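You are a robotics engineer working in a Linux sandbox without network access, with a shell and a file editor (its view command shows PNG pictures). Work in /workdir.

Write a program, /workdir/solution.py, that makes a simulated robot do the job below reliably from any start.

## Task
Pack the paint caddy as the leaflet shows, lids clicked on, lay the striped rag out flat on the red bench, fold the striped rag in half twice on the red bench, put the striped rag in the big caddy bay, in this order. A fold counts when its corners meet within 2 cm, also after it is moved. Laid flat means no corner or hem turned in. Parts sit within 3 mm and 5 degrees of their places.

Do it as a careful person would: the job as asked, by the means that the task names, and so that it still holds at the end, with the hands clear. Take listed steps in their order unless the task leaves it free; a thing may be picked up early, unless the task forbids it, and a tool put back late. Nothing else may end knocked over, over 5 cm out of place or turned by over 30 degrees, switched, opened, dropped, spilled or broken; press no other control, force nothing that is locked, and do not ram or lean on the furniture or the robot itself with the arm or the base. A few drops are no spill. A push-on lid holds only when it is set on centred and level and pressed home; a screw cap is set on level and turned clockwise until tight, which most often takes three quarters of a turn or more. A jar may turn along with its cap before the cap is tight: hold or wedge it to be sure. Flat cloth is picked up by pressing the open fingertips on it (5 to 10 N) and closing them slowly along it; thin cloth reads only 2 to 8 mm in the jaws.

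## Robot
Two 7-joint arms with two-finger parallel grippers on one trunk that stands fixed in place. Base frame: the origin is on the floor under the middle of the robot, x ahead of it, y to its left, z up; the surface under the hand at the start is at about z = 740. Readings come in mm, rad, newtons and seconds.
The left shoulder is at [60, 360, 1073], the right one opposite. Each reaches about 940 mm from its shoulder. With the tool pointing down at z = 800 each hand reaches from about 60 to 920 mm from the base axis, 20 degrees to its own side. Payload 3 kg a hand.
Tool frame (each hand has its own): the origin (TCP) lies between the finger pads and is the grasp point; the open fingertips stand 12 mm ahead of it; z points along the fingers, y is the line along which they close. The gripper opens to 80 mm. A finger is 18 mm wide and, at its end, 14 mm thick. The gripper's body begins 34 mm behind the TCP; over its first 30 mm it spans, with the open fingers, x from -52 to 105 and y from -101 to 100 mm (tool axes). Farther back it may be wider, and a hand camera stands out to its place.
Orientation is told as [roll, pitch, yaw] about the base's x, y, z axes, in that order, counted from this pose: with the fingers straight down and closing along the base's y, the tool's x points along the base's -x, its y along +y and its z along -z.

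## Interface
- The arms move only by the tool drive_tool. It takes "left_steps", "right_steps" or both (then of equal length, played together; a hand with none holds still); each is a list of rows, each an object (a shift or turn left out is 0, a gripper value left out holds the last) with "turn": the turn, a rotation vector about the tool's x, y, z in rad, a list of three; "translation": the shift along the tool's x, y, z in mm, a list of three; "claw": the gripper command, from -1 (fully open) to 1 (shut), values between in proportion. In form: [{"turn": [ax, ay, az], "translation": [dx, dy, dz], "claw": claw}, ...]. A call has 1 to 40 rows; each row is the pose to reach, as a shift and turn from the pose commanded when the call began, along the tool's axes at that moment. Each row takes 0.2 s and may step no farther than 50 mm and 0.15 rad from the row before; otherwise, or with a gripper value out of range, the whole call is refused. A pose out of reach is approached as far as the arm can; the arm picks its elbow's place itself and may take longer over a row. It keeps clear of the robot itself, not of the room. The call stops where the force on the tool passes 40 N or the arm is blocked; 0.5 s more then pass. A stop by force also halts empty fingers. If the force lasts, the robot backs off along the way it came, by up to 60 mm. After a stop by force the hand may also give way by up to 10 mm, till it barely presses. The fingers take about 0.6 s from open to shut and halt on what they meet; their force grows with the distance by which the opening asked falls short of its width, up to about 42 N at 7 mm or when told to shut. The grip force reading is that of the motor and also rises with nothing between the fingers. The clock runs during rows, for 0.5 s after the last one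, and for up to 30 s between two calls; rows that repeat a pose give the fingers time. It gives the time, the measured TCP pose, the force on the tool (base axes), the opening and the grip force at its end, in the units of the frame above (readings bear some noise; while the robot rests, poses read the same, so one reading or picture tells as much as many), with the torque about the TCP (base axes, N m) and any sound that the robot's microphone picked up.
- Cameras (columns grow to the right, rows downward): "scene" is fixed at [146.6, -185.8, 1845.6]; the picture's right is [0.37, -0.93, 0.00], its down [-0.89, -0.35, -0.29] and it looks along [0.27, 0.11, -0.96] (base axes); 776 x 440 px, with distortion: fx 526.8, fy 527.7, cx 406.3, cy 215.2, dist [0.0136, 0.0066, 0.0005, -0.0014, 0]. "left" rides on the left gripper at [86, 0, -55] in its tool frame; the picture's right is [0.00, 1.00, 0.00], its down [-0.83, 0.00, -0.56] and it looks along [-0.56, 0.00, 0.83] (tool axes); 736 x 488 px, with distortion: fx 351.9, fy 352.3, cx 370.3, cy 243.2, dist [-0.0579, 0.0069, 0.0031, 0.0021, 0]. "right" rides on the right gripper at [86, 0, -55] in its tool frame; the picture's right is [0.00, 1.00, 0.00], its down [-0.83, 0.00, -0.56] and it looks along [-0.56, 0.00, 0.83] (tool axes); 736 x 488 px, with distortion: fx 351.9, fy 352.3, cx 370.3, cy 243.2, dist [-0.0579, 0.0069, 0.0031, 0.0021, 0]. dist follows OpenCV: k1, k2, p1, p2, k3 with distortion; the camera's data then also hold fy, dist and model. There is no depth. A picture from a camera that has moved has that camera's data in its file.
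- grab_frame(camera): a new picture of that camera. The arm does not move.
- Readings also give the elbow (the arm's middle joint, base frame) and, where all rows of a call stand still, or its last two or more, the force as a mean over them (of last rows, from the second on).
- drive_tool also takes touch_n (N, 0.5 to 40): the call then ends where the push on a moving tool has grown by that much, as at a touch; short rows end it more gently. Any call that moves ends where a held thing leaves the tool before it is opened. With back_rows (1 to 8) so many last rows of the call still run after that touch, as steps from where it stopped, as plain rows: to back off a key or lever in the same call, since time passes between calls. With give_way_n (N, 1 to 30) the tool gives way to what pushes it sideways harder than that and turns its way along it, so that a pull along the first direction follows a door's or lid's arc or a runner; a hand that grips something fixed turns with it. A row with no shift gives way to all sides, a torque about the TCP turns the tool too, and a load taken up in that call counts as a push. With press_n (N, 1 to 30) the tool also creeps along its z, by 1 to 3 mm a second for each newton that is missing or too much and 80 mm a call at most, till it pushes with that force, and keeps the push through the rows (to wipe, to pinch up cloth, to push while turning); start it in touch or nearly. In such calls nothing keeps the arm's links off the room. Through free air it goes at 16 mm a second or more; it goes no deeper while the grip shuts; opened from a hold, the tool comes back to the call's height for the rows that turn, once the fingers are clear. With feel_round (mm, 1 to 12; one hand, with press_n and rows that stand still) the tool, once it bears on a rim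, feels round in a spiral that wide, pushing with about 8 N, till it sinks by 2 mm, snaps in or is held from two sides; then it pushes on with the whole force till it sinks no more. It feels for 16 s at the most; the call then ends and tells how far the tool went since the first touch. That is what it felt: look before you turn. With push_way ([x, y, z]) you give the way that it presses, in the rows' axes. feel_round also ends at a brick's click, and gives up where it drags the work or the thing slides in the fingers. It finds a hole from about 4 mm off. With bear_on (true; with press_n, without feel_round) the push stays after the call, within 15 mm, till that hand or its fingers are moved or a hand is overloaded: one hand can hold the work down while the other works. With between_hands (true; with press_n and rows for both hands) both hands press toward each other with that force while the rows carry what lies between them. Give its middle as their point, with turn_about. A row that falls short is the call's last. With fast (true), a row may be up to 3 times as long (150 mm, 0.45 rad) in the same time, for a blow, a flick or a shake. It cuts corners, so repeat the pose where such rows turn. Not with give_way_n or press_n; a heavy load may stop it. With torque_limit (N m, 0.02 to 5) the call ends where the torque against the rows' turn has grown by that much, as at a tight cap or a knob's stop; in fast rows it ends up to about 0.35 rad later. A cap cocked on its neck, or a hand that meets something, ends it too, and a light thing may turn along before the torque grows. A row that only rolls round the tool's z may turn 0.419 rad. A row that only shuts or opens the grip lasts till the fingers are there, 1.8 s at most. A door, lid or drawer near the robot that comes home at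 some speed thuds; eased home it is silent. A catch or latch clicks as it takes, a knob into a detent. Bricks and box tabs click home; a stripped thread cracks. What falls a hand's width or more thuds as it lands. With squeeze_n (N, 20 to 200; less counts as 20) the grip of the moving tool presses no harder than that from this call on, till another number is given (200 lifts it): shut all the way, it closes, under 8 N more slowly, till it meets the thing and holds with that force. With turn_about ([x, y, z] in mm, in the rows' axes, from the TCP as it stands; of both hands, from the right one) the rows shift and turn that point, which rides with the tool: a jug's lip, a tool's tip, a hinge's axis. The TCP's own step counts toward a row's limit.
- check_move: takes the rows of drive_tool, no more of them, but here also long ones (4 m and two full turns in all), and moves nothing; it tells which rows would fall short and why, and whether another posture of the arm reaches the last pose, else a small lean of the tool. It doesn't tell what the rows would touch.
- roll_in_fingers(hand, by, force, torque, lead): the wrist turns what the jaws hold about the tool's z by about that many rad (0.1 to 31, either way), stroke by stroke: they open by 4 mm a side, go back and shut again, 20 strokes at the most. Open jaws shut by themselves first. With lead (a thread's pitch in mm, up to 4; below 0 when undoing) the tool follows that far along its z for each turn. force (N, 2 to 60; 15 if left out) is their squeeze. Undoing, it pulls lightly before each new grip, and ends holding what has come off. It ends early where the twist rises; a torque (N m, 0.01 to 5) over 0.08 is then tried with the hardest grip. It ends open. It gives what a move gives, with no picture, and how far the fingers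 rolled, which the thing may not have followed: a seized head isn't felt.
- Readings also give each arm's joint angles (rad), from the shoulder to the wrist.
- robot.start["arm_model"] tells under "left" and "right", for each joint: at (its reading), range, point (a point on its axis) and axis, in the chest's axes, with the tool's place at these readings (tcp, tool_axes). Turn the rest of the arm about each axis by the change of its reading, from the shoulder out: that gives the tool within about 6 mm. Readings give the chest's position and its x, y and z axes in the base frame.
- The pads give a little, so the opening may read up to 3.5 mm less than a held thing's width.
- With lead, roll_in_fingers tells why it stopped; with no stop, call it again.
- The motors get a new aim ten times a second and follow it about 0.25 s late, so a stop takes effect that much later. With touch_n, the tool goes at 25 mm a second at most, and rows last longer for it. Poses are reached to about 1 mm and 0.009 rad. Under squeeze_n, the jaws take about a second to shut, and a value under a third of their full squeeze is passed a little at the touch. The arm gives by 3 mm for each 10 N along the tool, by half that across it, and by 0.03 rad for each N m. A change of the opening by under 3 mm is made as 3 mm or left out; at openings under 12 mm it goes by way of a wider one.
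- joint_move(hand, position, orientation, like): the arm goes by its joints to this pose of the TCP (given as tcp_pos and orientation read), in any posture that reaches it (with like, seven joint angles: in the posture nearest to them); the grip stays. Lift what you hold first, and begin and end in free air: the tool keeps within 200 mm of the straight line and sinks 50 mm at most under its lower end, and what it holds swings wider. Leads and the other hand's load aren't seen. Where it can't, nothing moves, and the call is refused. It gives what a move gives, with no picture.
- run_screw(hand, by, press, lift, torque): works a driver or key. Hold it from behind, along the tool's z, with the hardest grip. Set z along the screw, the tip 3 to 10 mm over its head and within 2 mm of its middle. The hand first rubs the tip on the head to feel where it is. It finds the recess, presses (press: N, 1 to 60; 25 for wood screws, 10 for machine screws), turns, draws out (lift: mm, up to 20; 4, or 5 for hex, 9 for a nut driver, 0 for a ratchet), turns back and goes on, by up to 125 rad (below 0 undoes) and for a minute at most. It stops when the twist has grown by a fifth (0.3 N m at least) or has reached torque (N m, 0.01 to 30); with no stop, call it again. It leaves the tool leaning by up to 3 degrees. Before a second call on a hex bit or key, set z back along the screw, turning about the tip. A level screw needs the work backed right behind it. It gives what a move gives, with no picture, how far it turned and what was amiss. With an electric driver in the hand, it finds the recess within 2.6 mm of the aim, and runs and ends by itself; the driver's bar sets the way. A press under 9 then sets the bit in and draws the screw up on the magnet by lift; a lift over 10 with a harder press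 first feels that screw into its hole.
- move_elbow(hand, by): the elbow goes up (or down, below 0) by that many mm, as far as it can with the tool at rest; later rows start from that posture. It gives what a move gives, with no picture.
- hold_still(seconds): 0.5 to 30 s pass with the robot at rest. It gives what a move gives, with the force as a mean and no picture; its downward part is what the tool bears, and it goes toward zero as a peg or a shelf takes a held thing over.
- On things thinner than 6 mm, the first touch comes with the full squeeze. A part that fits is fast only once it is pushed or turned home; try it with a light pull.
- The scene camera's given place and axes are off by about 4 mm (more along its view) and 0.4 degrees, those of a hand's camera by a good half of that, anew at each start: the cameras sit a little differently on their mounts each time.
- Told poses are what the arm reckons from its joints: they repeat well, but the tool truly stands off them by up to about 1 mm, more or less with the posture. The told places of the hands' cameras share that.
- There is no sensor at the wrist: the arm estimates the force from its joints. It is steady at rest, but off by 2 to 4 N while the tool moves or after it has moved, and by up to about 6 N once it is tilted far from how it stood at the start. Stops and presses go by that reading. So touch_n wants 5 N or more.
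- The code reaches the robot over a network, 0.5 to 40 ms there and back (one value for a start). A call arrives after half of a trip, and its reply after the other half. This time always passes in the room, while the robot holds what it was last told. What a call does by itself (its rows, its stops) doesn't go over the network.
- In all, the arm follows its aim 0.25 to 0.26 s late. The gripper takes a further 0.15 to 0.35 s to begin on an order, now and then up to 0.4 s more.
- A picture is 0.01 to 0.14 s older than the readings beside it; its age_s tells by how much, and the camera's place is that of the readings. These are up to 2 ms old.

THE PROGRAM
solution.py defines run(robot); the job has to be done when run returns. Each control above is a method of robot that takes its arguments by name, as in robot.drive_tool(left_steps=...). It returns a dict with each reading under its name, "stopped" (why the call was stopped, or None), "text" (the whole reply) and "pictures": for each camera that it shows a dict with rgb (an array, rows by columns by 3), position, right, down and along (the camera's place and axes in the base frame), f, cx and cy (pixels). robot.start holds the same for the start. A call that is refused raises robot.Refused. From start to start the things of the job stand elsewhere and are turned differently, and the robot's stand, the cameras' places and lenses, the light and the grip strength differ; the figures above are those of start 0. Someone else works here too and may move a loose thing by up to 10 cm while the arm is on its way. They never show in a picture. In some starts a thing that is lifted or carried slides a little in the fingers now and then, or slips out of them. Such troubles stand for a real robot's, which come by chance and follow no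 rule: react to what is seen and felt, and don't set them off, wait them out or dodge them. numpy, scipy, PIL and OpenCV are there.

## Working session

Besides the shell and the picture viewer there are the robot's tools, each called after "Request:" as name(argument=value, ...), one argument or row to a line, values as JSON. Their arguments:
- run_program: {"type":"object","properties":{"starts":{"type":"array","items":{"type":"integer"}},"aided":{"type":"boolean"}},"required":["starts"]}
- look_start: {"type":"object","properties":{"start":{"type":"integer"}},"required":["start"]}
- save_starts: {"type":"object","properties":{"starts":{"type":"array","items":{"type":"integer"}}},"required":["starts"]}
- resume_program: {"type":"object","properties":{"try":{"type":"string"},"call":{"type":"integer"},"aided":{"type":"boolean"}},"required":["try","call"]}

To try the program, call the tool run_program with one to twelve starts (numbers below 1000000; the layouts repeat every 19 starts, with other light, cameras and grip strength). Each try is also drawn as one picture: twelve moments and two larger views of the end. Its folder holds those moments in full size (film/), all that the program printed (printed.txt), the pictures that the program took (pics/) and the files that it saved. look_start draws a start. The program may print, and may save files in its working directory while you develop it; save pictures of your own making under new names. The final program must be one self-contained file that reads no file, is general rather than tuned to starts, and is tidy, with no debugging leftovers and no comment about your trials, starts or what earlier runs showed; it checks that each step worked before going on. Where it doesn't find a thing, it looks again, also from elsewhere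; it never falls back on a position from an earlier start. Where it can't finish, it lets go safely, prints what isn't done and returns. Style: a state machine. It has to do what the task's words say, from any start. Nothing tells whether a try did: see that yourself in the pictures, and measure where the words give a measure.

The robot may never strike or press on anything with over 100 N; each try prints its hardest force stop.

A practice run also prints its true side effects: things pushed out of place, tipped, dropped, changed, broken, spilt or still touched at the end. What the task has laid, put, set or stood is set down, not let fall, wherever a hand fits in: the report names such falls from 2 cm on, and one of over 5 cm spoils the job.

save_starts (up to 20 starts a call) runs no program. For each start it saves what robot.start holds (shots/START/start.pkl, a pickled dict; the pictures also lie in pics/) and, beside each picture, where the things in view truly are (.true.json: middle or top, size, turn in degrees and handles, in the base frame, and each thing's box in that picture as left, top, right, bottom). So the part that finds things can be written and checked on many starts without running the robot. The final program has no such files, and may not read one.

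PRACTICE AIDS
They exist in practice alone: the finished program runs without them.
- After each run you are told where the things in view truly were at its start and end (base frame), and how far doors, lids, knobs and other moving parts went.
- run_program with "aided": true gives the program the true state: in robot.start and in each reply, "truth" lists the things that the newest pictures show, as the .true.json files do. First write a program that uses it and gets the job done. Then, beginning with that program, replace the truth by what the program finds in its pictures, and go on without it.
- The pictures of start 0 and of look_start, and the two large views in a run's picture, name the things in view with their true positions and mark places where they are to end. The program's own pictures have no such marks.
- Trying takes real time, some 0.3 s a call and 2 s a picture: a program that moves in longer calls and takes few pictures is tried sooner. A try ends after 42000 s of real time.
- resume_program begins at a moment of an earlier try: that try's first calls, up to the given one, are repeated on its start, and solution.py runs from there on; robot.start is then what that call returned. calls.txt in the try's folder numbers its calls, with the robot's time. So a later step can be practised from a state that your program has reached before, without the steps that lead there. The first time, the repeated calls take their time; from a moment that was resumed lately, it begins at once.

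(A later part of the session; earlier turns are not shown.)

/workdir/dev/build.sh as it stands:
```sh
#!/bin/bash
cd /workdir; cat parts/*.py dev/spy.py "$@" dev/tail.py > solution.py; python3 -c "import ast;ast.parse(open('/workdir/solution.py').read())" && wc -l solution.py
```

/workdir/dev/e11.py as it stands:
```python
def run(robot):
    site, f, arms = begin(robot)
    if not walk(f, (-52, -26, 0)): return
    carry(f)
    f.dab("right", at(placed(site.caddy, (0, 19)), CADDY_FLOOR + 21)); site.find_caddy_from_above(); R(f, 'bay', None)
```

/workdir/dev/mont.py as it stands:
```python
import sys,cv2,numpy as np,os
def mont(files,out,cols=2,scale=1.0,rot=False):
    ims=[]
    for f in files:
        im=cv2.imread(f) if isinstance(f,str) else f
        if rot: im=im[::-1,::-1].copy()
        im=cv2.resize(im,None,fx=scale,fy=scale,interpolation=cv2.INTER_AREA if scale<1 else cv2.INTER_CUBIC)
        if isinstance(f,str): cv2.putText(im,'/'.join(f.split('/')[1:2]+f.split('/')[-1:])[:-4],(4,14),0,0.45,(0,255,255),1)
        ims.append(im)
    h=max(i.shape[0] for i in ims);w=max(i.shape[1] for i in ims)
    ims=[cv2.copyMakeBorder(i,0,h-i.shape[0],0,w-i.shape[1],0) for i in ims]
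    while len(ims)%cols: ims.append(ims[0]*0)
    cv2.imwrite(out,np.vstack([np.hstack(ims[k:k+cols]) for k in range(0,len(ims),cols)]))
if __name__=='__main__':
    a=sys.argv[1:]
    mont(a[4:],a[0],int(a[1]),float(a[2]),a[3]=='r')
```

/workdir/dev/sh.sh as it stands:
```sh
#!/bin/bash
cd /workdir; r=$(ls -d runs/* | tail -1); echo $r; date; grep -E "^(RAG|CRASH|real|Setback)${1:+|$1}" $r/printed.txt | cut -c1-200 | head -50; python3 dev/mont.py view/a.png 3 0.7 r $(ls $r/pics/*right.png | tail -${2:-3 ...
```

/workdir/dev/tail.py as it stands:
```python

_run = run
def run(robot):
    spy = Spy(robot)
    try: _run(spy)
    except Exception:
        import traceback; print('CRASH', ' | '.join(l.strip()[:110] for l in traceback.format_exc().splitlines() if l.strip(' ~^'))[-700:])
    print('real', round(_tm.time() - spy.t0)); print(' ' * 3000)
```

View /workdir/view/a.png

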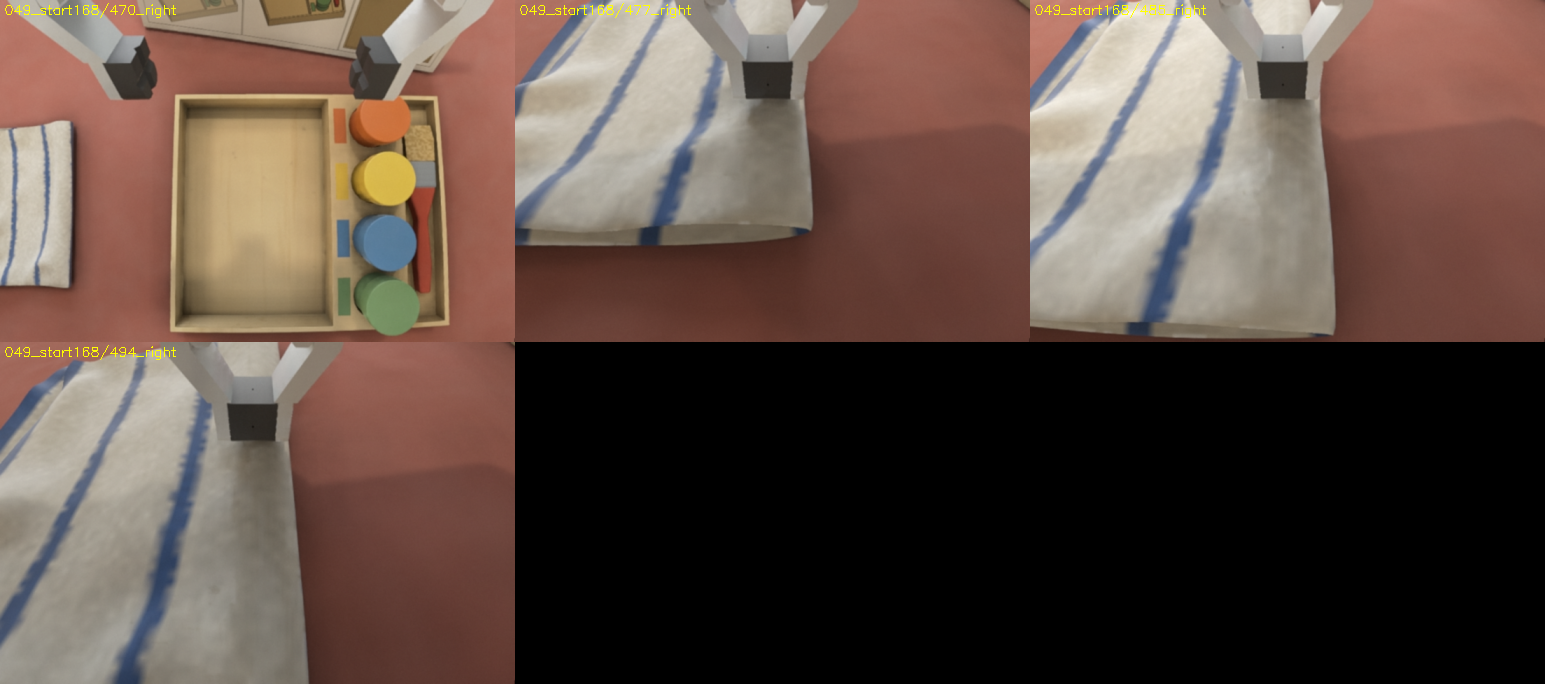

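```bash
cd /workdir; sed -i 's/(-52, -26, 0)/(-90, -60, -30, 0)/' dev/e11.py; dev/build.sh dev/site.py.txt dev/x9.py dev/e11.py
```

```text
2668 solution.py
```

Request:
resume_program(
  try="042_start168",
  call=418,
  aided=true,
)

```text
start 168: the program ran to its end; ended at 649 s after 36 calls; force stops 0; side effects: pc rag is still touched; picture: runs/050_start168/film.png
truly, at the start (base frame, mm): green sample pot middle [728.0, 128.0, 771.0], turned 36.0 degrees; blue sample pot middle [487.0, 106.0, 771.0], turned -89.0 degrees; yellow sample pot middle [514.0, 263.0, 771.0], turned -94.0 degrees; orange sample pot middle [611.0, 190.0, 771.0], turned 124.0 degrees; sash brush middle [615.0, -186.0, 748.0], turned -84.0 degrees; green pot lid middle [428.0, 211.0, 747.0], turned -63.0 degrees; blue pot lid middle [530.0, -100.0, 747.0], turned 18.0 degrees; yellow pot lid middle [624.0, 292.0, 747.0], turned 100.0 degrees; orange pot lid middle [432.0, -90.0, 747.0], turned 167.0 degrees; striped rag middle [699.0, 21.0, 758.0], its own corners [[577.0, 34.0, 741.0], [664.0, 85.0, 741.0], [828.0, 89.0, 741.0], [697.0, 5.0, 786.0]], 22% lying open; red bench top [720.0, -125.0, 740.0], turned -90.0 degrees; big caddy bay top [565.0, -331.0, 746.0], turned -90.0 degrees; paint caddy middle [565.0, -400.0, 758.0], turned -90.0 degrees
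truly, at the end (base frame, mm): striped rag middle [565.0, -13.0, 744.0], its own corners [[665.0, 63.0, 748.0], [670.0, 58.0, 741.0], [673.0, 55.0, 741.0], [658.0, 50.0, 754.0]], 27% lying open; big caddy bay top [566.0, -329.0, 746.0], turned -90.0 degrees; paint caddy middle [565.0, -398.0, 758.0], turned -90.0 degrees; leaflet middle [885.0, -395.0, 873.0], turned -99.0 degrees
```

```bash
cd /workdir; dev/sh.sh "" 6
```

```text
runs/050_start168
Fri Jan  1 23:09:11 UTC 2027
RAG before L1 [-457.0, 111.0] x [-3.0, -9.0, 2.0] y [-4.0, -7.0, -13.0] z [1.0, 1.0, 7.0, 13.0] d 18 top 21.0 w 0.0 # 3
RAG walk -90 L1 [-453.0, 109.0] x [-3.0, -10.0, 1.0] y [-4.0, -7.0, -14.0] z [1.0, 1.0, 7.0, 13.0] d 18 top 22.0 w 3.1 # 12
RAG walk -60 L1 [-451.0, 106.0] x [-3.0, -9.0, 2.0] y [-4.0, -7.0, -13.0] z [1.0, 1.0, 7.0, 13.0] d 18 top 27.0 w 4.7 # 20
RAG walk -30 L1 [-451.0, 108.0] x [-3.0, -10.0, 3.0] y [-3.0, -7.0, -15.0] z [1.0, 1.0, 8.0, 13.0] d 19 top 21.0 w 4.7 # 28
RAG walk 0 L1 [-453.0, 108.0] x [-3.0, -8.0, 5.0] y [-3.0, -8.0, -15.0] z [1.0, 1.0, 8.0, 14.0] d 20 top 20.0 w 0.0 # 36
real 215
```

View /workdir/view/a.png

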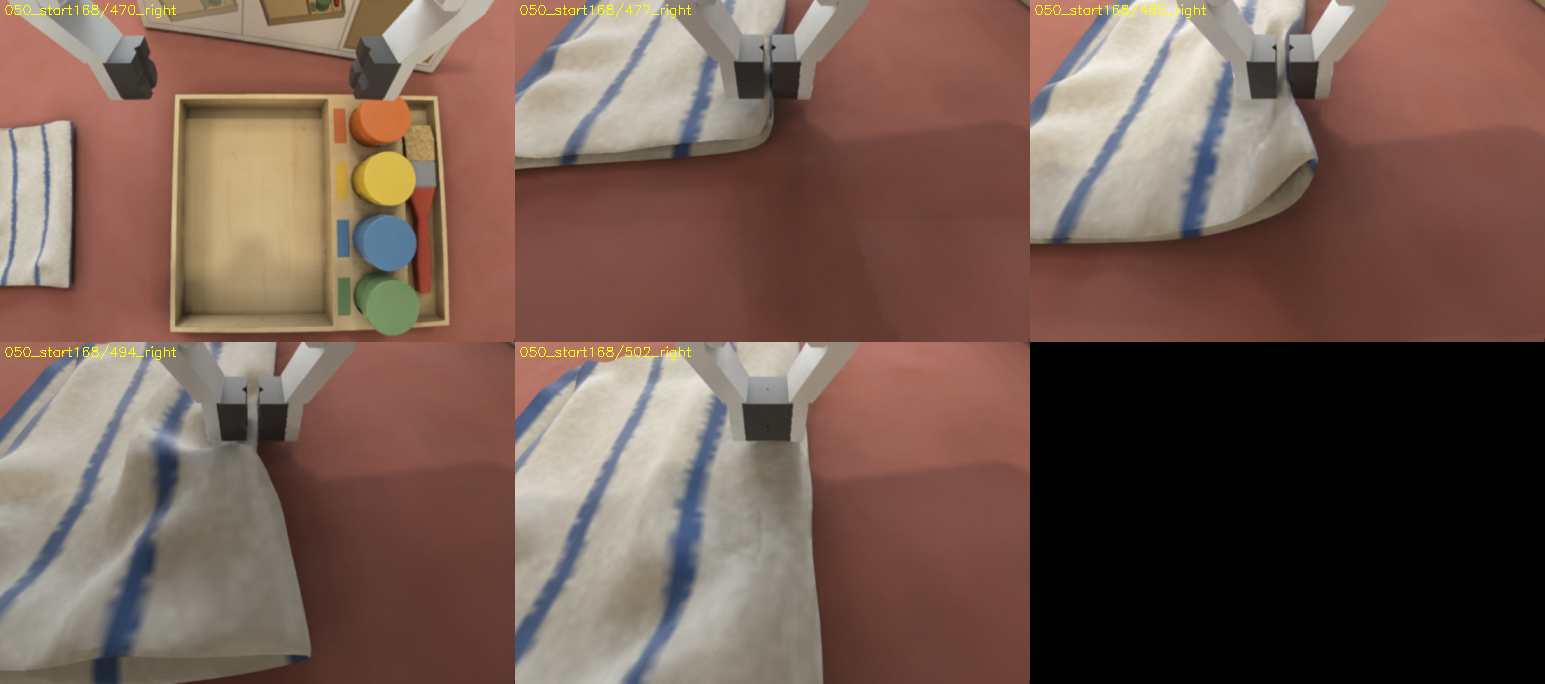

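```bash
cd /workdir; wc -l parts/*.py dev/x9.py dev/e11.py dev/x7.py dev/e6.py dev/v042.py; cat parts/50_rag.py
```

```text
   235 parts/10_motion.py
   531 parts/20_sight.py
   283 parts/30_cell.py
   601 parts/40_pack.py
   163 parts/45_cloth.py
   671 parts/50_rag.py
    54 parts/90_main.py
    81 dev/x9.py
     5 dev/e11.py
    48 dev/x7.py
    35 dev/e6.py
    64 dev/v042.py
  2771 total


# ---------------------------------------------------------------- handling the rag
# Work with both hands is planned in a frame that has the left hand on its +y side. A lane is such a frame on
# free bench; a path lists (distance still to go along its x, height of the hands, roll of the hands).

PINCH_Z, CLEAR_Z = BENCH_Z + 19, BENCH_Z + 290
PINCH_FORCE, HEM_OPENING = 8.0, 40.0
TRAIL_PATH = [(550, 1255, 0), (490, 1230, 0), (90, 830, 0), (0, 800, 0)]
SPAN_PATH = [(300, 1020, 0), (280, 990, 0), (80, 800, 0), (0, 765, 0)]
# The cloth keeps a sharp bend, so the hands let a hem go while they still hold it up, rolled in line with it.
HEM_Z, HEM_ROLL = BENCH_Z + 56, 0.6
HEM_EXIT = (-20, HEM_Z + 8, HEM_ROLL)
# Into the bay: (y of the crease in the caddy's frame, height, roll of the hand).
STOW_PATH = [(280, 762, 0.0), (230, 790, -0.25), (175, 815, -0.45), (105, 815, -0.45), (47, 790, -0.25), (-1, 774, -0.3)]
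SPREAD_PATH = [(330, BENCH_Z + 305, 0), (285, BENCH_Z + 275, 0), (90, HEM_Z + 20, 0.3), (10, HEM_Z, HEM_ROLL)]
# By the number of folds made: the least and the most that the outline's sides may measure along x and y,
# and how far it may stay from the corners of its straightened sides.
NEAT_SIZES = np.array([[(420, 283), (446, 306)], [(288, 210), (306, 221.5)], [(138, 205), (166, 232)]])
NEAT_GAPS = (11.0, 9.0, 17.0)
# For either fold: the fingers' distance from the sides, the hands' tilts to try, the aim's offset,
# and by how much the crease is lifted on the way, which leaves it round.
FOLD_INSETS, FOLD_TILTS = (32.0, 25.0), ((0.02, 0.04), (0.045, 0.06, 0.08))
FOLD_OFFSETS, FOLD_LIFTS = ((6.0, -5.0), (5.0, -2.0)), ((5.0, 5.0), (20.0, 0.0))
FOLD_OPENING, FOLD_HOLD = 46.0, 36.0
# Grips to try on the last crease: the inner finger's distance from it, the opening, the tilt, the least width held.
CREASE_GRIPS = ((18.0, 32.0, 0.11, 3.0), (40.0, 50.0, 0.06, 0.7), (50.0, 60.0, 0.06, 0.7))


def first_of(choices):
    return next(filter(None, choices), {})


def pair(gap, lean=0.0):
    """Both hands back to back on a frame's y axis, closing along its x."""
    return {hand: (np.array([0, SIDE[hand] * gap / 2, 0]), attitude(-SIDE[hand] * math.pi / 2, -lean)) for hand in HANDS}


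def alone(hand, roll=0.0):
    """One hand at a frame's origin, closing along its y."""
    return {hand: (np.zeros(3), attitude(0.0, 0.0, roll))}


def shifted(poses, frame, shift):
    """Poses of hands, given in a frame and shifted in it, in the base frame."""
    return {hand: (placed(frame, place + shift), turned(UP * frame[2]) @ axes) for hand, (place, axes) in poses.items()}


def leeway(place):
    """How far a hand may lean to gain reach; the higher it is, the farther."""
    return np.interp(place[2] - BENCH_Z, (28, 38, 55, 190, 310, 400), (0.0, 0.2, 0.3, 0.45, 0.55, 0.95))


def eased(hand, place, axes):
    """Above the bench, a hand leans away from its shoulder, or toward it, if it needs to for its reach."""
    hinge = unit(np.cross(place - SHOULDER[hand], UP))
    for _ in range(round(leeway(place) / 0.025)):
        span = stretch(hand, place, axes)
        axes = turned(0.025 * np.sign(span - np.clip(span, WRIST_NEAR + 10, WRIST_FAR - 10)) * hinge) @ axes
    return place, axes


def tilted(poses, inward, angle):
    """Poses at an edge of the cloth, rolled so that the outer finger, which has none under it, nears the bench."""
    return {hand: (place, turned(angle * np.cross(at(inward, 0), UP)) @ axes) for hand, (place, axes) in poses.items()}


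def widened(grips, gain):
    return {hand: (place + (0, SIDE[hand] * gain / 2, 0), axes) for hand, (place, axes) in grips.items()}


def along(grips, lane, way, path):
    """The stations of hands that follow a path on a lane, this way along its x."""
    return [shifted({hand: (place, turned([0, way * roll, 0]) @ axes) for hand, (place, axes) in grips.items()},
                    lane, (-way * togo, 0, z)) for togo, z, roll in path]


def fold_path(half, lifts, roll=0.0):
    """Over a crease and down at a slant, so that the flap hangs straight; only the last bit draws it taut."""
    slant = [(togo, BENCH_Z + togo - 10 + lift, share * roll)
             for togo, lift, share in zip((half, 0.62 * half, 56), (*lifts, 0), (0, 0, 0.6))]
    return [(1.5 * half, BENCH_Z + 0.8 * half, 0), *slant, (21, BENCH_Z + 38, roll)]


def last_roll(grips, lane):
    """How far the wrists can roll as the hands end a fold on this lane."""
    for roll in (0.5, 0.4, 0.3, 0.2):
        poses = along(grips, lane, -1, [(-9, BENCH_Z + 46, roll)])[0]
        if all(wrist_bend(hand, *pose) > LEAST_BEND for hand, pose in poses.items()):
            break
    return roll


class Folder:
    """The states that lay the rag out flat, fold it twice and put it in the big bay."""

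    def __init__(self, site):
        self.site, self.arms = site, site.arms
        self.spot = self.outline = self.corners = self.yaw = None
        self.tips, self.strokes = [], []
        self.held_at, self.smoothed, self.facing = np.zeros(2), 0, -1
        self.hangs = self.short_hangs = self.misses = self.spreads = self.slides = self.folds = self.done = 0

    # -- looking

    def blanked(self, hand, view):
        """A hand's picture without the caddy, the leaflet and the other arm."""
        self.site.hide_caddy(view)
        self.site.hide_leaflet(view)
        place, axes = self.arms.pose(OTHER[hand])
        hull = place + HAND_HULL @ axes.T
        view.hide(hull)
        view.hide(np.vstack([hull[-4:], hull[-4:] - hull[-4:].mean(axis=0) + self.arms.reading[OTHER[hand] + "_elbow"]]))
        return view

    def see(self, hand, spot, distance):
        """The rag's outline near a spot; where part of it is out of sight, the hand looks again from elsewhere."""
        views = []
        for yaw in (0.0, 0.6, -0.6):
            target = at(spot + 0.2 * distance * heading(yaw), BENCH_Z)
            views.append(self.blanked(hand, self.site.look_at(hand, target, distance, attitude(yaw, 0.5))))
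            self.outline = rag_on_bench(self.site, views)
            spot = self.spot = self.outline.middle
            if self.site.busy or not self.outline.cut.any():
                break
        return self.outline

    # -- planning and moving

    def can_pinch(self, poses):
        points = self.site.obstacles()
        return all(in_reach(hand, place, axes, 4) and clearance(place, axes, 46, points) > 2
                   for hand, (place, axes) in poses.items())

    def pinch_pose(self, hand, spot, yaw, leans=(0.0, 0.15, -0.15, 0.3, -0.3, -0.45)):
        """A hand and its pose for a pinch at a spot, with the first of these leans that will do; else nothing."""
        choices = ({hand: (at(spot, PINCH_Z), attitude(yaw, -lean))} for lean in leans)
        return first_of(filter(self.can_pinch, choices))

    def fold_poses(self, frame, length):
        """Poses for both hands near the ends of an edge that lies on a frame's y axis and faces its x, or None."""
        poses = {}
        for hand in HANDS:
            spot = placed(frame, (FOLD_OPENING / 2 - FOLD_HOLD, SIDE[hand] * (length / 2 - FOLD_INSETS[self.folds])))
            leans = (0.27, 0.35, 0.15, 0.05) if hand == "right" else (0.2, 0.3) if self.folds else (0.2, 0.1, 0.0)
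            poses.update(self.pinch_pose(hand, spot, frame[2] - SIDE[hand] * math.pi / 2, leans))
        return poses if len(poses) == 2 else None

    def lane(self, footprint, stations, later, yaws, spots=None):
        """The cost of the best frame, if any, where a footprint lies free and the hands reach; and that frame.

        Room for the stations of later work, the first of the yaws and a place in line with the bay are preferred.
        """
        site = self.site
        spots = Grid(site.bench, 640, 10.0).xy.reshape(-1, 2) if spots is None else spots
        spots = np.pad(spots[site.room(spots) > 0], ((0, 0), (0, 1)))
        best, least = None, np.inf
        for yaw in yaws:
            turn = np.array([0, 0, yaw])
            covered = spots[:, None, :2] + placed(turn, footprint)
            margins = [site.room(covered).min(axis=1) - 2]
            musts = margins[:]
            for hand, (place, axes) in [pose for poses in stations + later for pose in shifted(poses, turn, 0).items()]:
                span = stretch(hand, spots + place, axes)
                room = site.above_furniture(spots[:, None] + place + HAND_HULL @ axes.T).min(axis=1)
                reach = np.minimum(WRIST_FAR - 4 - span, span - WRIST_NEAR - 15) + 145 * leeway(place)
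                bend = 30 + 150 * (wrist_bend(hand, spots + place, axes) - LEAST_BEND)
                musts.append(np.minimum(reach, room - 2))
                margins.append(np.minimum(musts[-1], bend))
            cost = np.exp(-np.maximum(margins + 2 * margins[:1], -200) / 20).sum(axis=0) + 0.6 * abs(yaw - yaws[0])
            cost += abs(within(site.caddy, covered.mean(axis=1))[:, 0]) / 500 + 3 * np.less(margins, 0).sum(axis=0)
            cost[np.min(musts[:1 + sum(map(len, stations))], axis=0) < 0] = np.inf
            if cost.min(initial=np.inf) < least:
                best, least = np.array([*spots[cost.argmin(), :2], yaw]), cost.min()
        return least, best

    def follow(self, stations, **options):
        return self.arms.travel({hand: [eased(hand, *poses[hand]) for poses in stations]
                                 for hand in stations[0]}, **options)

    def closing_in(self, frame, gap, lean):
        """Stations high over a frame that take the hands from side by side to close together on its y axis."""
        return [shifted(pair(gap + share * (320 - gap), lean), subframe(frame, 0, 0, -share * frame[2]), (0, 0, CLEAR_Z))
                for share in (1.0, 0.75, 0.5, 0.25, 0.0)]

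    def approach(self, poses, opening):
        routes = {hand: self.site.way(hand, place + 90 * UP, axes) for hand, (place, axes) in poses.items()}
        self.arms.travel(routes, opening=opening)

    def close_in(self, frame, gap, lean, opening):
        stations = self.closing_in(frame, gap, lean)
        self.arms.travel({hand: self.site.way(hand, *pose) for hand, pose in stations[0].items()}, opening=opening)
        self.follow(stations[1:])

    def press_on(self, poses, opening, force):
        self.follow([shifted(poses, np.zeros(3), 22 * UP)], opening=opening)
        self.follow([poses], touch_n=10)
        self.arms.jaws(list(poses), [opening] * 3, press_n=force)

    def pinch(self, poses, opening, anchor=(0, 0), check=True):
        """Press the open fingertips on the cloth and close them; a finger on the anchor's side stays where it is."""
        arms = self.arms
        self.press_on(poses, opening, PINCH_FORCE)
        gaps = [opening] * 3 + [*np.linspace(opening, 13, int(opening / 6)), 0, 0, 0, 0]
        lagging = [opening, *gaps[:-4], 6, 6, 6]
        self.site.busy += list(poses)
        arms.play({hand: [(arms.aim[hand][0] + at(anchor, 0) * (opening - lag) / 2, axes, gap)
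                          for gap, lag in zip(gaps if any(anchor) else gaps[:-2], lagging)]
                   for hand, (_, axes) in poses.items()}, press_n=PINCH_FORCE)
        if check:
            self.check_hold()

    def holds(self, hand):
        return 0.7 < self.arms.width(hand) < 25

    def check_hold(self):
        for hand in self.site.busy:
            if not self.holds(hand):
                raise Setback(f"the rag is not in the {hand} hand")

    def grips(self, frame):
        """The poses of the hands that hold the rag, in a frame and without their height."""
        return {hand: (at(within(frame, place), 0), turned(-UP * frame[2]) @ axes)
                for hand, (place, axes) in self.arms.aim.items() if hand in self.site.busy}

    def drape(self, frame, ways, path, size, yaws, rise, later=lambda way: [], span=None):
        """Lift the rag off a frame, turn with it to a free lane, and lay it down along that; gives the lane.

        The lane also suits the stations of later work. With a span, the hands draw the held edge taut first.
        """
        arms, hands = self.arms, self.site.busy
        grips = self.grips(frame)
        slack = span - norm(grips["left"][0] - grips["right"][0]) if span else 0.0
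        plans = []
        for rank, way in enumerate(ways):
            footprint = border(size[0] / 2, size[1] / 2, 9) + (way * (20 - size[0] / 2), 0)
            stations = along(widened(grips, slack), np.zeros(3), way, path + ([HEM_EXIT] if span else []))
            cost, lane = self.lane(footprint, stations, later(way), yaws)
            plans.append((cost + 12 * rank, way, lane, footprint))
        _, way, lane, footprint = min(plans, key=lambda plan: plan[0])
        if lane is None:
            raise Setback("there is no room for the rag on the bench")
        self.spot, self.held_at = placed(lane, footprint.mean(axis=0)), lane[:2]
        start = along(grips, lane, way, path)[0]
        before, after = (angles(hands[0], *poses[hands[0]])[0][0] for poses in (arms.aim, start))
        change = subframe(lane, -way * path[0][0], 0) - frame
        change[2] = after - before + wrap(change[2] - after + before)
        self.follow([shifted(grips, frame + share * change, (0, 0, rise + share * (path[0][1] - rise)))
                     for share in np.arange(6) / 6] + [start], speed=180)
        self.check_hold()
        if span:
            grips = widened(grips, self.pull_taut(slack))
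        self.follow(along(grips, lane, way, path[1:]), speed=140)
        self.check_hold()
        return lane

    def pull_taut(self, slack):
        """Draw the hands apart till the edge between them is straight; tells by how much."""
        arms = self.arms
        before = arms.aim["left"][0] - arms.aim["right"][0]

        def spread(by, **options):
            return self.follow([{hand: (place + SIDE[hand] * unit(before) * by / 2, axes)
                                 for hand, (place, axes) in arms.aim.items()}], **options)

        spread(-8)
        if not spread(max(slack, 0) + 42, speed=10, touch_n=5):
            raise Setback("the rag's edge does not come taut")
        spread(-6)
        return max(norm(arms.aim["left"][0] - arms.aim["right"][0]) - norm(before), 0.0)

    def let_go(self, opening=40, exits=((0, 0, 90),), keep=()):
        arms, hands = self.arms, [hand for hand in self.site.busy if hand not in keep]
        self.site.busy = list(keep)
        arms.jaws(hands, [opening])
        self.follow([{hand: (arms.aim[hand][0] + step, arms.aim[hand][1]) for hand in hands} for step in exits], speed=90)

    def set_aside(self):
        """Put the rag down on free bench from the one hand that holds it."""
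        place = self.arms.aim[self.site.busy[0]][0]
< truncated lines 295-419 >
...s = outline.stripes(tip + 50 * axis, 70)
        way = math.copysign(1, wrap(bearing(stripes) - bearing(axis), math.pi))
        inward = outline.inward(tip)
        poses = self.pinch_pose("right", tip + 20 * inward, bearing(inward) + way * 0.7)
        if not poses:
            arms.move("left", at(arms.aim["left"][0], BENCH_Z + 40))
            self.let_go(JAW)
            return State.HANG_RAG
        self.approach(poses, 40)
        self.pinch(poses, 40)
        frame = between(arms.aim["right"][0], arms.aim["left"][0])
        ends = [shifted(pair(410), np.array([-way * 110, -side * 75, side * way * 0.58]), UP * PINCH_Z) for side in (1, -1)]
        self.drape(frame, [way], SPAN_PATH, (250, 540), np.radians([0, 12, -12, 24, -24, -36]), BENCH_Z + 200,
                   lambda _: ends)
        self.let_go(60)
        return State.READ_RAG

    def spread_rag(self):
        """Held by the two corners of a long edge, the rag hangs open and can be laid out.

        Laid out anew, it is turned over, so that a corner that has curled under comes to lie on top.
        """
        def folding(way):
            middle = np.array([way * (20 - RAG_SHORT / 2), 0, 0])
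            return (along(pair(240, 0.1), middle - UP * math.pi / 2, -1, [(200, PINCH_Z, 0)])
                    + along(pair(175, 0.27), middle, -1, [(-155, HEM_Z, 0.4)]))

        frame = between(self.arms.aim["right"][0], self.arms.aim["left"][0])
        way = -self.facing if self.spreads > 1 else 1
        lane = self.drape(frame, [way, -way], SPREAD_PATH, (RAG_SHORT + 10, RAG_LONG + 90),
                          np.radians([0, 6, -6, 14, 22, 30]), BENCH_Z + 220, folding, RAG_LONG - 34)
        self.smoothed = 0
        self.let_hem_go(unit(lane[:2] - self.spot))
        self.site.retreat()
        return State.READ_RAG

    def let_hem_go(self, way):
        """Open the fingers and draw them from under the hem in this direction, so that it sinks."""
        poses = {hand: self.arms.aim[hand] for hand in self.site.busy}
        self.site.busy = []
        self.arms.jaws(list(poses), [HEM_OPENING])
        self.follow([shifted(tilted(poses, -way, roll), np.zeros(3), at(onward * way, rise))
                     for onward, rise, roll in ((30, 8, 0.0), (36, 60, -0.3))], speed=70)

    def smooth_rag(self):
        """Stroke outward over each corner or hem that stands up or is turned over, and press it down."""
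        arms, self.smoothed = self.arms, self.smoothed + 1
        for spot, outward in self.strokes:
            choices = (self.pinch_pose(hand, spot - 10 * outward, yaw) for hand in HANDS for yaw in (0.0, -0.8, 0.8))
            for hand, (place, axes) in first_of(choices).items():
                place = place + UP * (BENCH_Z + 7.5 - lowest_of_hand(place, axes, 0))
                start = place - at(75 * outward, 0)
                self.site.go(hand, start + 45 * UP, axes, opening=0)
                arms.travel({hand: [(start, axes), (place, axes)]}, speed=90)
                arms.move(hand, place - 7 * UP, touch_n=6)
                arms.move(hand, place + 45 * UP)
        return State.READ_RAG

    # -- folding it and putting it away

    def find_again(self, frame, guess, reach):
        """Where the hands' cameras now show the end of the rag that lay on a frame's y axis."""
        views, pattern = [self.site.look(hand) for hand in HANDS], self.outline.pattern(frame, 60)
        for reach, step, cell in ((reach, 2.0, 3.0), (5, 0.4, 1.0)):
            guess, score = match_pattern(views, pattern, BENCH_Z + 3, guess, reach,
                                         guess[2] + np.radians(step * np.arange(-4, 5)), cell)
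        if score < 0.35:
            raise Setback("the rag is not where it had been seen")
        return guess

    def halving_lane(self, target, grips):
        """How far the rag is best drawn along in the first fold, for the sake of both folds; gives its trailing end."""
        middle = np.array([RAG_LONG / 4, 0, math.pi / 2])
        stations = (along(grips, np.zeros(3), -1, [(5, BENCH_Z + 40, 0.5)])
                    + along(pair(165, 0.27), middle, -1, [(130, PINCH_Z, 0), (-150, HEM_Z, 0.4)]))
        _, lane = self.lane(placed(middle, border(RAG_SHORT / 2, RAG_LONG / 4, 9)), [], stations, target[2:],
                            placed(target, patch(0, 380, 0, 0, 39, 1)))
        return target if lane is None else lane

    def left_behind(self, source):
        """Whether a layer still lies where the loose corners of the lifted edge were."""
        spots = placed(at(self.corners[2], source[2]), [[at(xy, BENCH_Z + 2) for xy in patch(-18, -8, -70, -15, 4, 10)]])
        return (tint(self.site.look("left").colours_at(spots), 1) < 0.55 * tint(BENCH_COLOUR, 1)).mean() > 0.3

    def take_layers(self, poses, source):
        """Pinch an edge and raise it a little; where a layer slips under the fingers, try again with more tilt."""
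        inward = -heading(source[2])
        for tilt in FOLD_TILTS[self.folds]:
            self.pinch(tilted(poses, inward, tilt), FOLD_OPENING, inward, check=False)
            grips, low = self.grips(subframe(source, 3 - FOLD_HOLD, 0)), dict(self.arms.aim)
            self.follow([shifted(low, np.zeros(3), at(20 * inward, 40))], speed=90)
            if all(map(self.holds, HANDS)) and not (self.folds and self.left_behind(source)):
                return grips
            self.follow([shifted(low, np.zeros(3), 5 * UP)], speed=90)
            self.site.busy = []
        raise Setback("the rag's edge is not in both hands")

    def fold_over(self):
        """Take an end of the rag by its corners and lay it on the opposite end."""
        corners, folds = self.corners, self.folds
        source, target = between(corners[1], corners[2]), between(corners[0], corners[3])
        poses = self.fold_poses(source, norm(corners[2] - corners[1]))
        if poses is None:
            return self.begin_anew(self.outline.hems(self.held_at))
        gap, half = norm(poses["left"][0] - poses["right"][0]), norm((source - target)[:2]) / 2
        self.close_in(source, gap, 0.25, FOLD_OPENING)
        grips, path = self.take_layers(poses, source), fold_path(half, FOLD_LIFTS[folds])
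        lane = target if folds else self.halving_lane(target, grips)
        self.follow(along(grips, target, -1, path[:1]) + along(grips, lane, -1, path[:3]), speed=120)
        self.check_hold()
        lane = self.find_again(target, lane, 45)
        aside = folds * (norm(corners[3] - corners[0]) - norm(corners[2] - corners[1])) / 2
        goal = subframe(lane, FOLD_OFFSETS[folds][0], FOLD_OFFSETS[folds][1] + aside)
        self.follow(along(grips, goal, -1, fold_path(half, FOLD_LIFTS[folds], last_roll(grips, goal))[3:]), speed=90)
        self.check_hold()
        self.let_hem_go(-heading(lane[2]))
        self.folds, self.yaw = folds + 1, lane[2] if folds else handy(lane[2] + math.pi / 2)
        room = self.site.beside_caddy(placed(lane, patch(half, half, -RAG_SHORT / 2, RAG_SHORT / 2, 1, 5))).min()
        onward = 0.0 if folds else max(102 - room, 0.0)
        self.stroke_hem(lane, grips, FOLD_INSETS[folds], onward)
        self.spot, self.smoothed = placed(lane, (half / 2 - onward, 0)), 0
        self.follow(self.closing_in(subframe(lane, 130, 0), gap, 0.25)[::-1])
        self.site.retreat()
        return State.READ_RAG

    def stroke_hem(self, lane, grips, inset, onward):
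        """Stroke twice outward over both corners of a hem that has just been laid down, press them, and draw them on."""
        arms, height, outer = self.arms, PINCH_Z + 4.5 * self.folds, widened(grips, 2 * (inset - 16))
        first = [(70, height + 55, 0), (70, height, 0), (4, height, 0), (4, height + 35, 0)]
        self.follow(along(widened(outer, (-60, -40)[self.folds - 1]), lane, -1, first)
                    + along(widened(outer, -30), lane, -1, [(70, height + 40, 0), (70, height, 0)])
                    + along(outer, lane, -1, [(12, height, 0), (12, height - 3 * self.folds, 0)]), speed=80, opening=0)
        arms.jaws(HANDS, [0] * 3, press_n=5)
        if onward:
            self.follow([shifted(arms.aim, np.zeros(3), at(-onward * heading(lane[2]), 0))], speed=60, press_n=5)
        self.follow([shifted(arms.aim, np.zeros(3), 75 * UP)], speed=120)

    def dab(self, hand, place):
        """Press the shut fingertips on the cloth below a place, and rise again."""
        arms = self.arms
        arms.move(hand, place + 45 * UP, opening=0)
        arms.move(hand, place, speed=60)
        arms.jaws([hand], [0] * 3, press_n=5)
        arms.move(hand, place + 60 * UP, speed=90)

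    def uncurl_rag(self):
        """The top corner stays curled from the fold; a slight ridge, raised beside it and pressed flat, turns it down."""
        arms, self.smoothed = self.arms, 1
        hem = between(self.corners[0], self.corners[3])
        corner, inward = subframe(at(self.corners[3], hem[2]), 0, -16), at(heading(hem[2]), 0)
        poses = self.pinch_pose("left", placed(corner, (34, 0)), hem[2] - math.pi / 2, (0.1, 0.0, 0.2, -0.1, 0.3))
        if poses:
            self.approach(poses, 36)
            self.press_on(shifted(poses, np.zeros(3), 3 * UP), 36, 6)
            place, axes = arms.aim["left"]
            gaps = [36] * 3 + [*np.linspace(36, 22, 4), 22, 22, 22]
            arms.play({"left": [(place + inward * (36 - lag) / 2, poses["left"][1], gap)
                                for gap, lag in zip(gaps, [36, *gaps])]}, press_n=6)
            arms.move("left", arms.aim["left"][0] + 50 * UP, speed=60)
            self.dab("left", poses["left"][0] + 2 * UP)
        return State.READ_RAG

    def slide(self, hand, ground, start, goal):
        """Press the spread fingertips on the folded rag and slide it from one frame to another."""
        arms = self.arms
        place, axes = shifted(alone(hand), start, UP * (ground + 23))[hand]
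        self.site.go(hand, place + 40 * UP, axes, opening=JAW)
        arms.move(hand, place, touch_n=10)
        arms.jaws([hand], [JAW] * 3, press_n=6)
        low = arms.aim[hand][0][2]
        self.follow([shifted(alone(hand), start + share * (goal - start), UP * low) for share in (0.5, 1.0)],
                    speed=60, spin=0.5, press_n=6)
        arms.move(hand, arms.aim[hand][0] + 70 * UP, speed=90)

    def turn_rag(self):
        """Slide the folded rag round till its crease faces the big bay."""
        goal = subframe(self.site.caddy, 0, STOW_PATH[0][0] + 99, -math.pi / 2)
        self.slide("left", BENCH_Z, subframe(between(*self.corners[1:3]), -RAG_SHORT / 4 - 3, 0), goal)
        self.spot, self.yaw = goal[:2], goal[2]
        return State.READ_RAG

    def take_crease(self, frame):
        """Pinch the crease on a frame's x axis and raise it; tells how far it reaches beyond the fingers.

        A crease that lies flat slips under the outer finger, wholly or in part; it is then taken farther in.
        """
        arms, inward = self.arms, heading(frame[2] + math.pi / 2)
        for hold, opening, tilt, least in CREASE_GRIPS:
            poses = shifted(alone("right"), frame, (0, hold - opening / 2, PINCH_Z + 3))
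            self.approach(poses, opening)
            self.pinch(tilted(poses, inward, tilt), opening, inward, check=False)
            low = arms.aim["right"][0]
            arms.move("right", at(low, STOW_PATH[0][1] + 4), speed=60)
            if arms.width("right") > least:
                return hold / 2
            arms.move("right", low + 3 * UP, speed=60)
            self.let_go(20, [30 * UP])
        raise Setback("the rag's crease is not in the hand")

    def stow_rag(self):
        """Draw the folded rag by its crease over the caddy's side, so that its layers never hang free."""
        site, arms = self.site, self.arms
        frame = subframe(between(self.corners[1], self.corners[2]), 0, 0, math.pi / 2)
        if abs(wrap(frame[2] - site.caddy[2])) > 0.15 or abs(within(site.caddy, frame[:2])[0]) > 25:
            return State.TURN_RAG
        site.find_caddy_from_above()
        beyond = self.take_crease(frame)
        start = within(site.caddy, arms.aim["right"][0])[1] - beyond
        self.follow([shifted(alone("right", roll), site.caddy, (0, y + beyond, z))
                     for y, z, roll in STOW_PATH if y < start - 20], speed=70)
        self.check_hold()
        onward = at(heading(site.caddy[2] - math.pi / 2), 0)
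        arms.move("right", arms.aim["right"][0] + 4 * onward - 9 * UP, touch_n=8)
        self.slides = 0
        self.let_go(20, [3 * onward + 15 * UP, 10 * onward + 50 * UP])
        self.dab("right", at(placed(site.caddy, (0, STOW_PATH[-1][0] + 2 * beyond)), CADDY_FLOOR + 21))
        return State.CHECK_BAY

    def centre_rag(self):
        """Slide the folded rag off the bay's walls."""
        caddy, corners = self.site.caddy, self.corners
        start = between(corners[1:3].mean(axis=0), corners[[0, 3]].mean(axis=0))
        self.slides += 1
        self.slide("right", CADDY_FLOOR, subframe(start, 0, 8), subframe(caddy, BAY_MIDDLE[0], BAY_MIDDLE[1] + 8))
        return State.CHECK_BAY

    def check_bay(self):
        """The rag has to lie within the bay, folded as it was; else it is taken out to be done again."""
        site = self.site
        middle, self.yaw = self.part_in_bay(), site.caddy[2] - math.pi / 2
        if middle is None:
            raise Setback("the rag is not in the big bay")
        if self.folds == 2:
            neat = self.is_neat()
            room = (BAY_HALF - abs(within(site.caddy, self.outline.points) - BAY_MIDDLE)).min()
            if -30 < room < 4 and self.slides < 2:
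                return State.CENTRE_RAG
            if neat and room > -6:
                self.done = 4
                return State.DONE
        self.done = self.folds = 0
        spot = BAY_MIDDLE + np.clip(within(site.caddy, middle) - BAY_MIDDLE, (-90, 0), (90, 40))
        poses = shifted(alone("right"), site.caddy, at(spot, CADDY_FLOOR + 22))
        self.approach(poses, 60)
        self.pinch(poses, 60)
        self.arms.move("right", self.arms.aim["right"][0] + 300 * UP, speed=120)
        self.set_aside()
        return State.READ_RAG

    def recover(self):
        """After a setback: put the rag down if it is still held, rise clear and look for it anew."""
        site, arms = self.site, self.arms
        keep = [hand for hand in site.busy if self.holds(hand) and arms.place(hand)[2] > BENCH_Z + 70][:1]
        free, site.busy = [hand for hand in site.busy if hand not in keep], keep
        if free:
            arms.jaws(free, [HEM_OPENING])
        site.retreat()
        for hand in keep:
            try:
                site.go(OTHER[hand], *PARKING[OTHER[hand]])
                self.set_aside()
            except Setback:
                arms.move(hand, at(arms.aim[hand][0], BENCH_Z + 45), touch_n=6)
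                self.let_go()
            site.retreat()
        self.spot = None
        return State.READ_RAG
```

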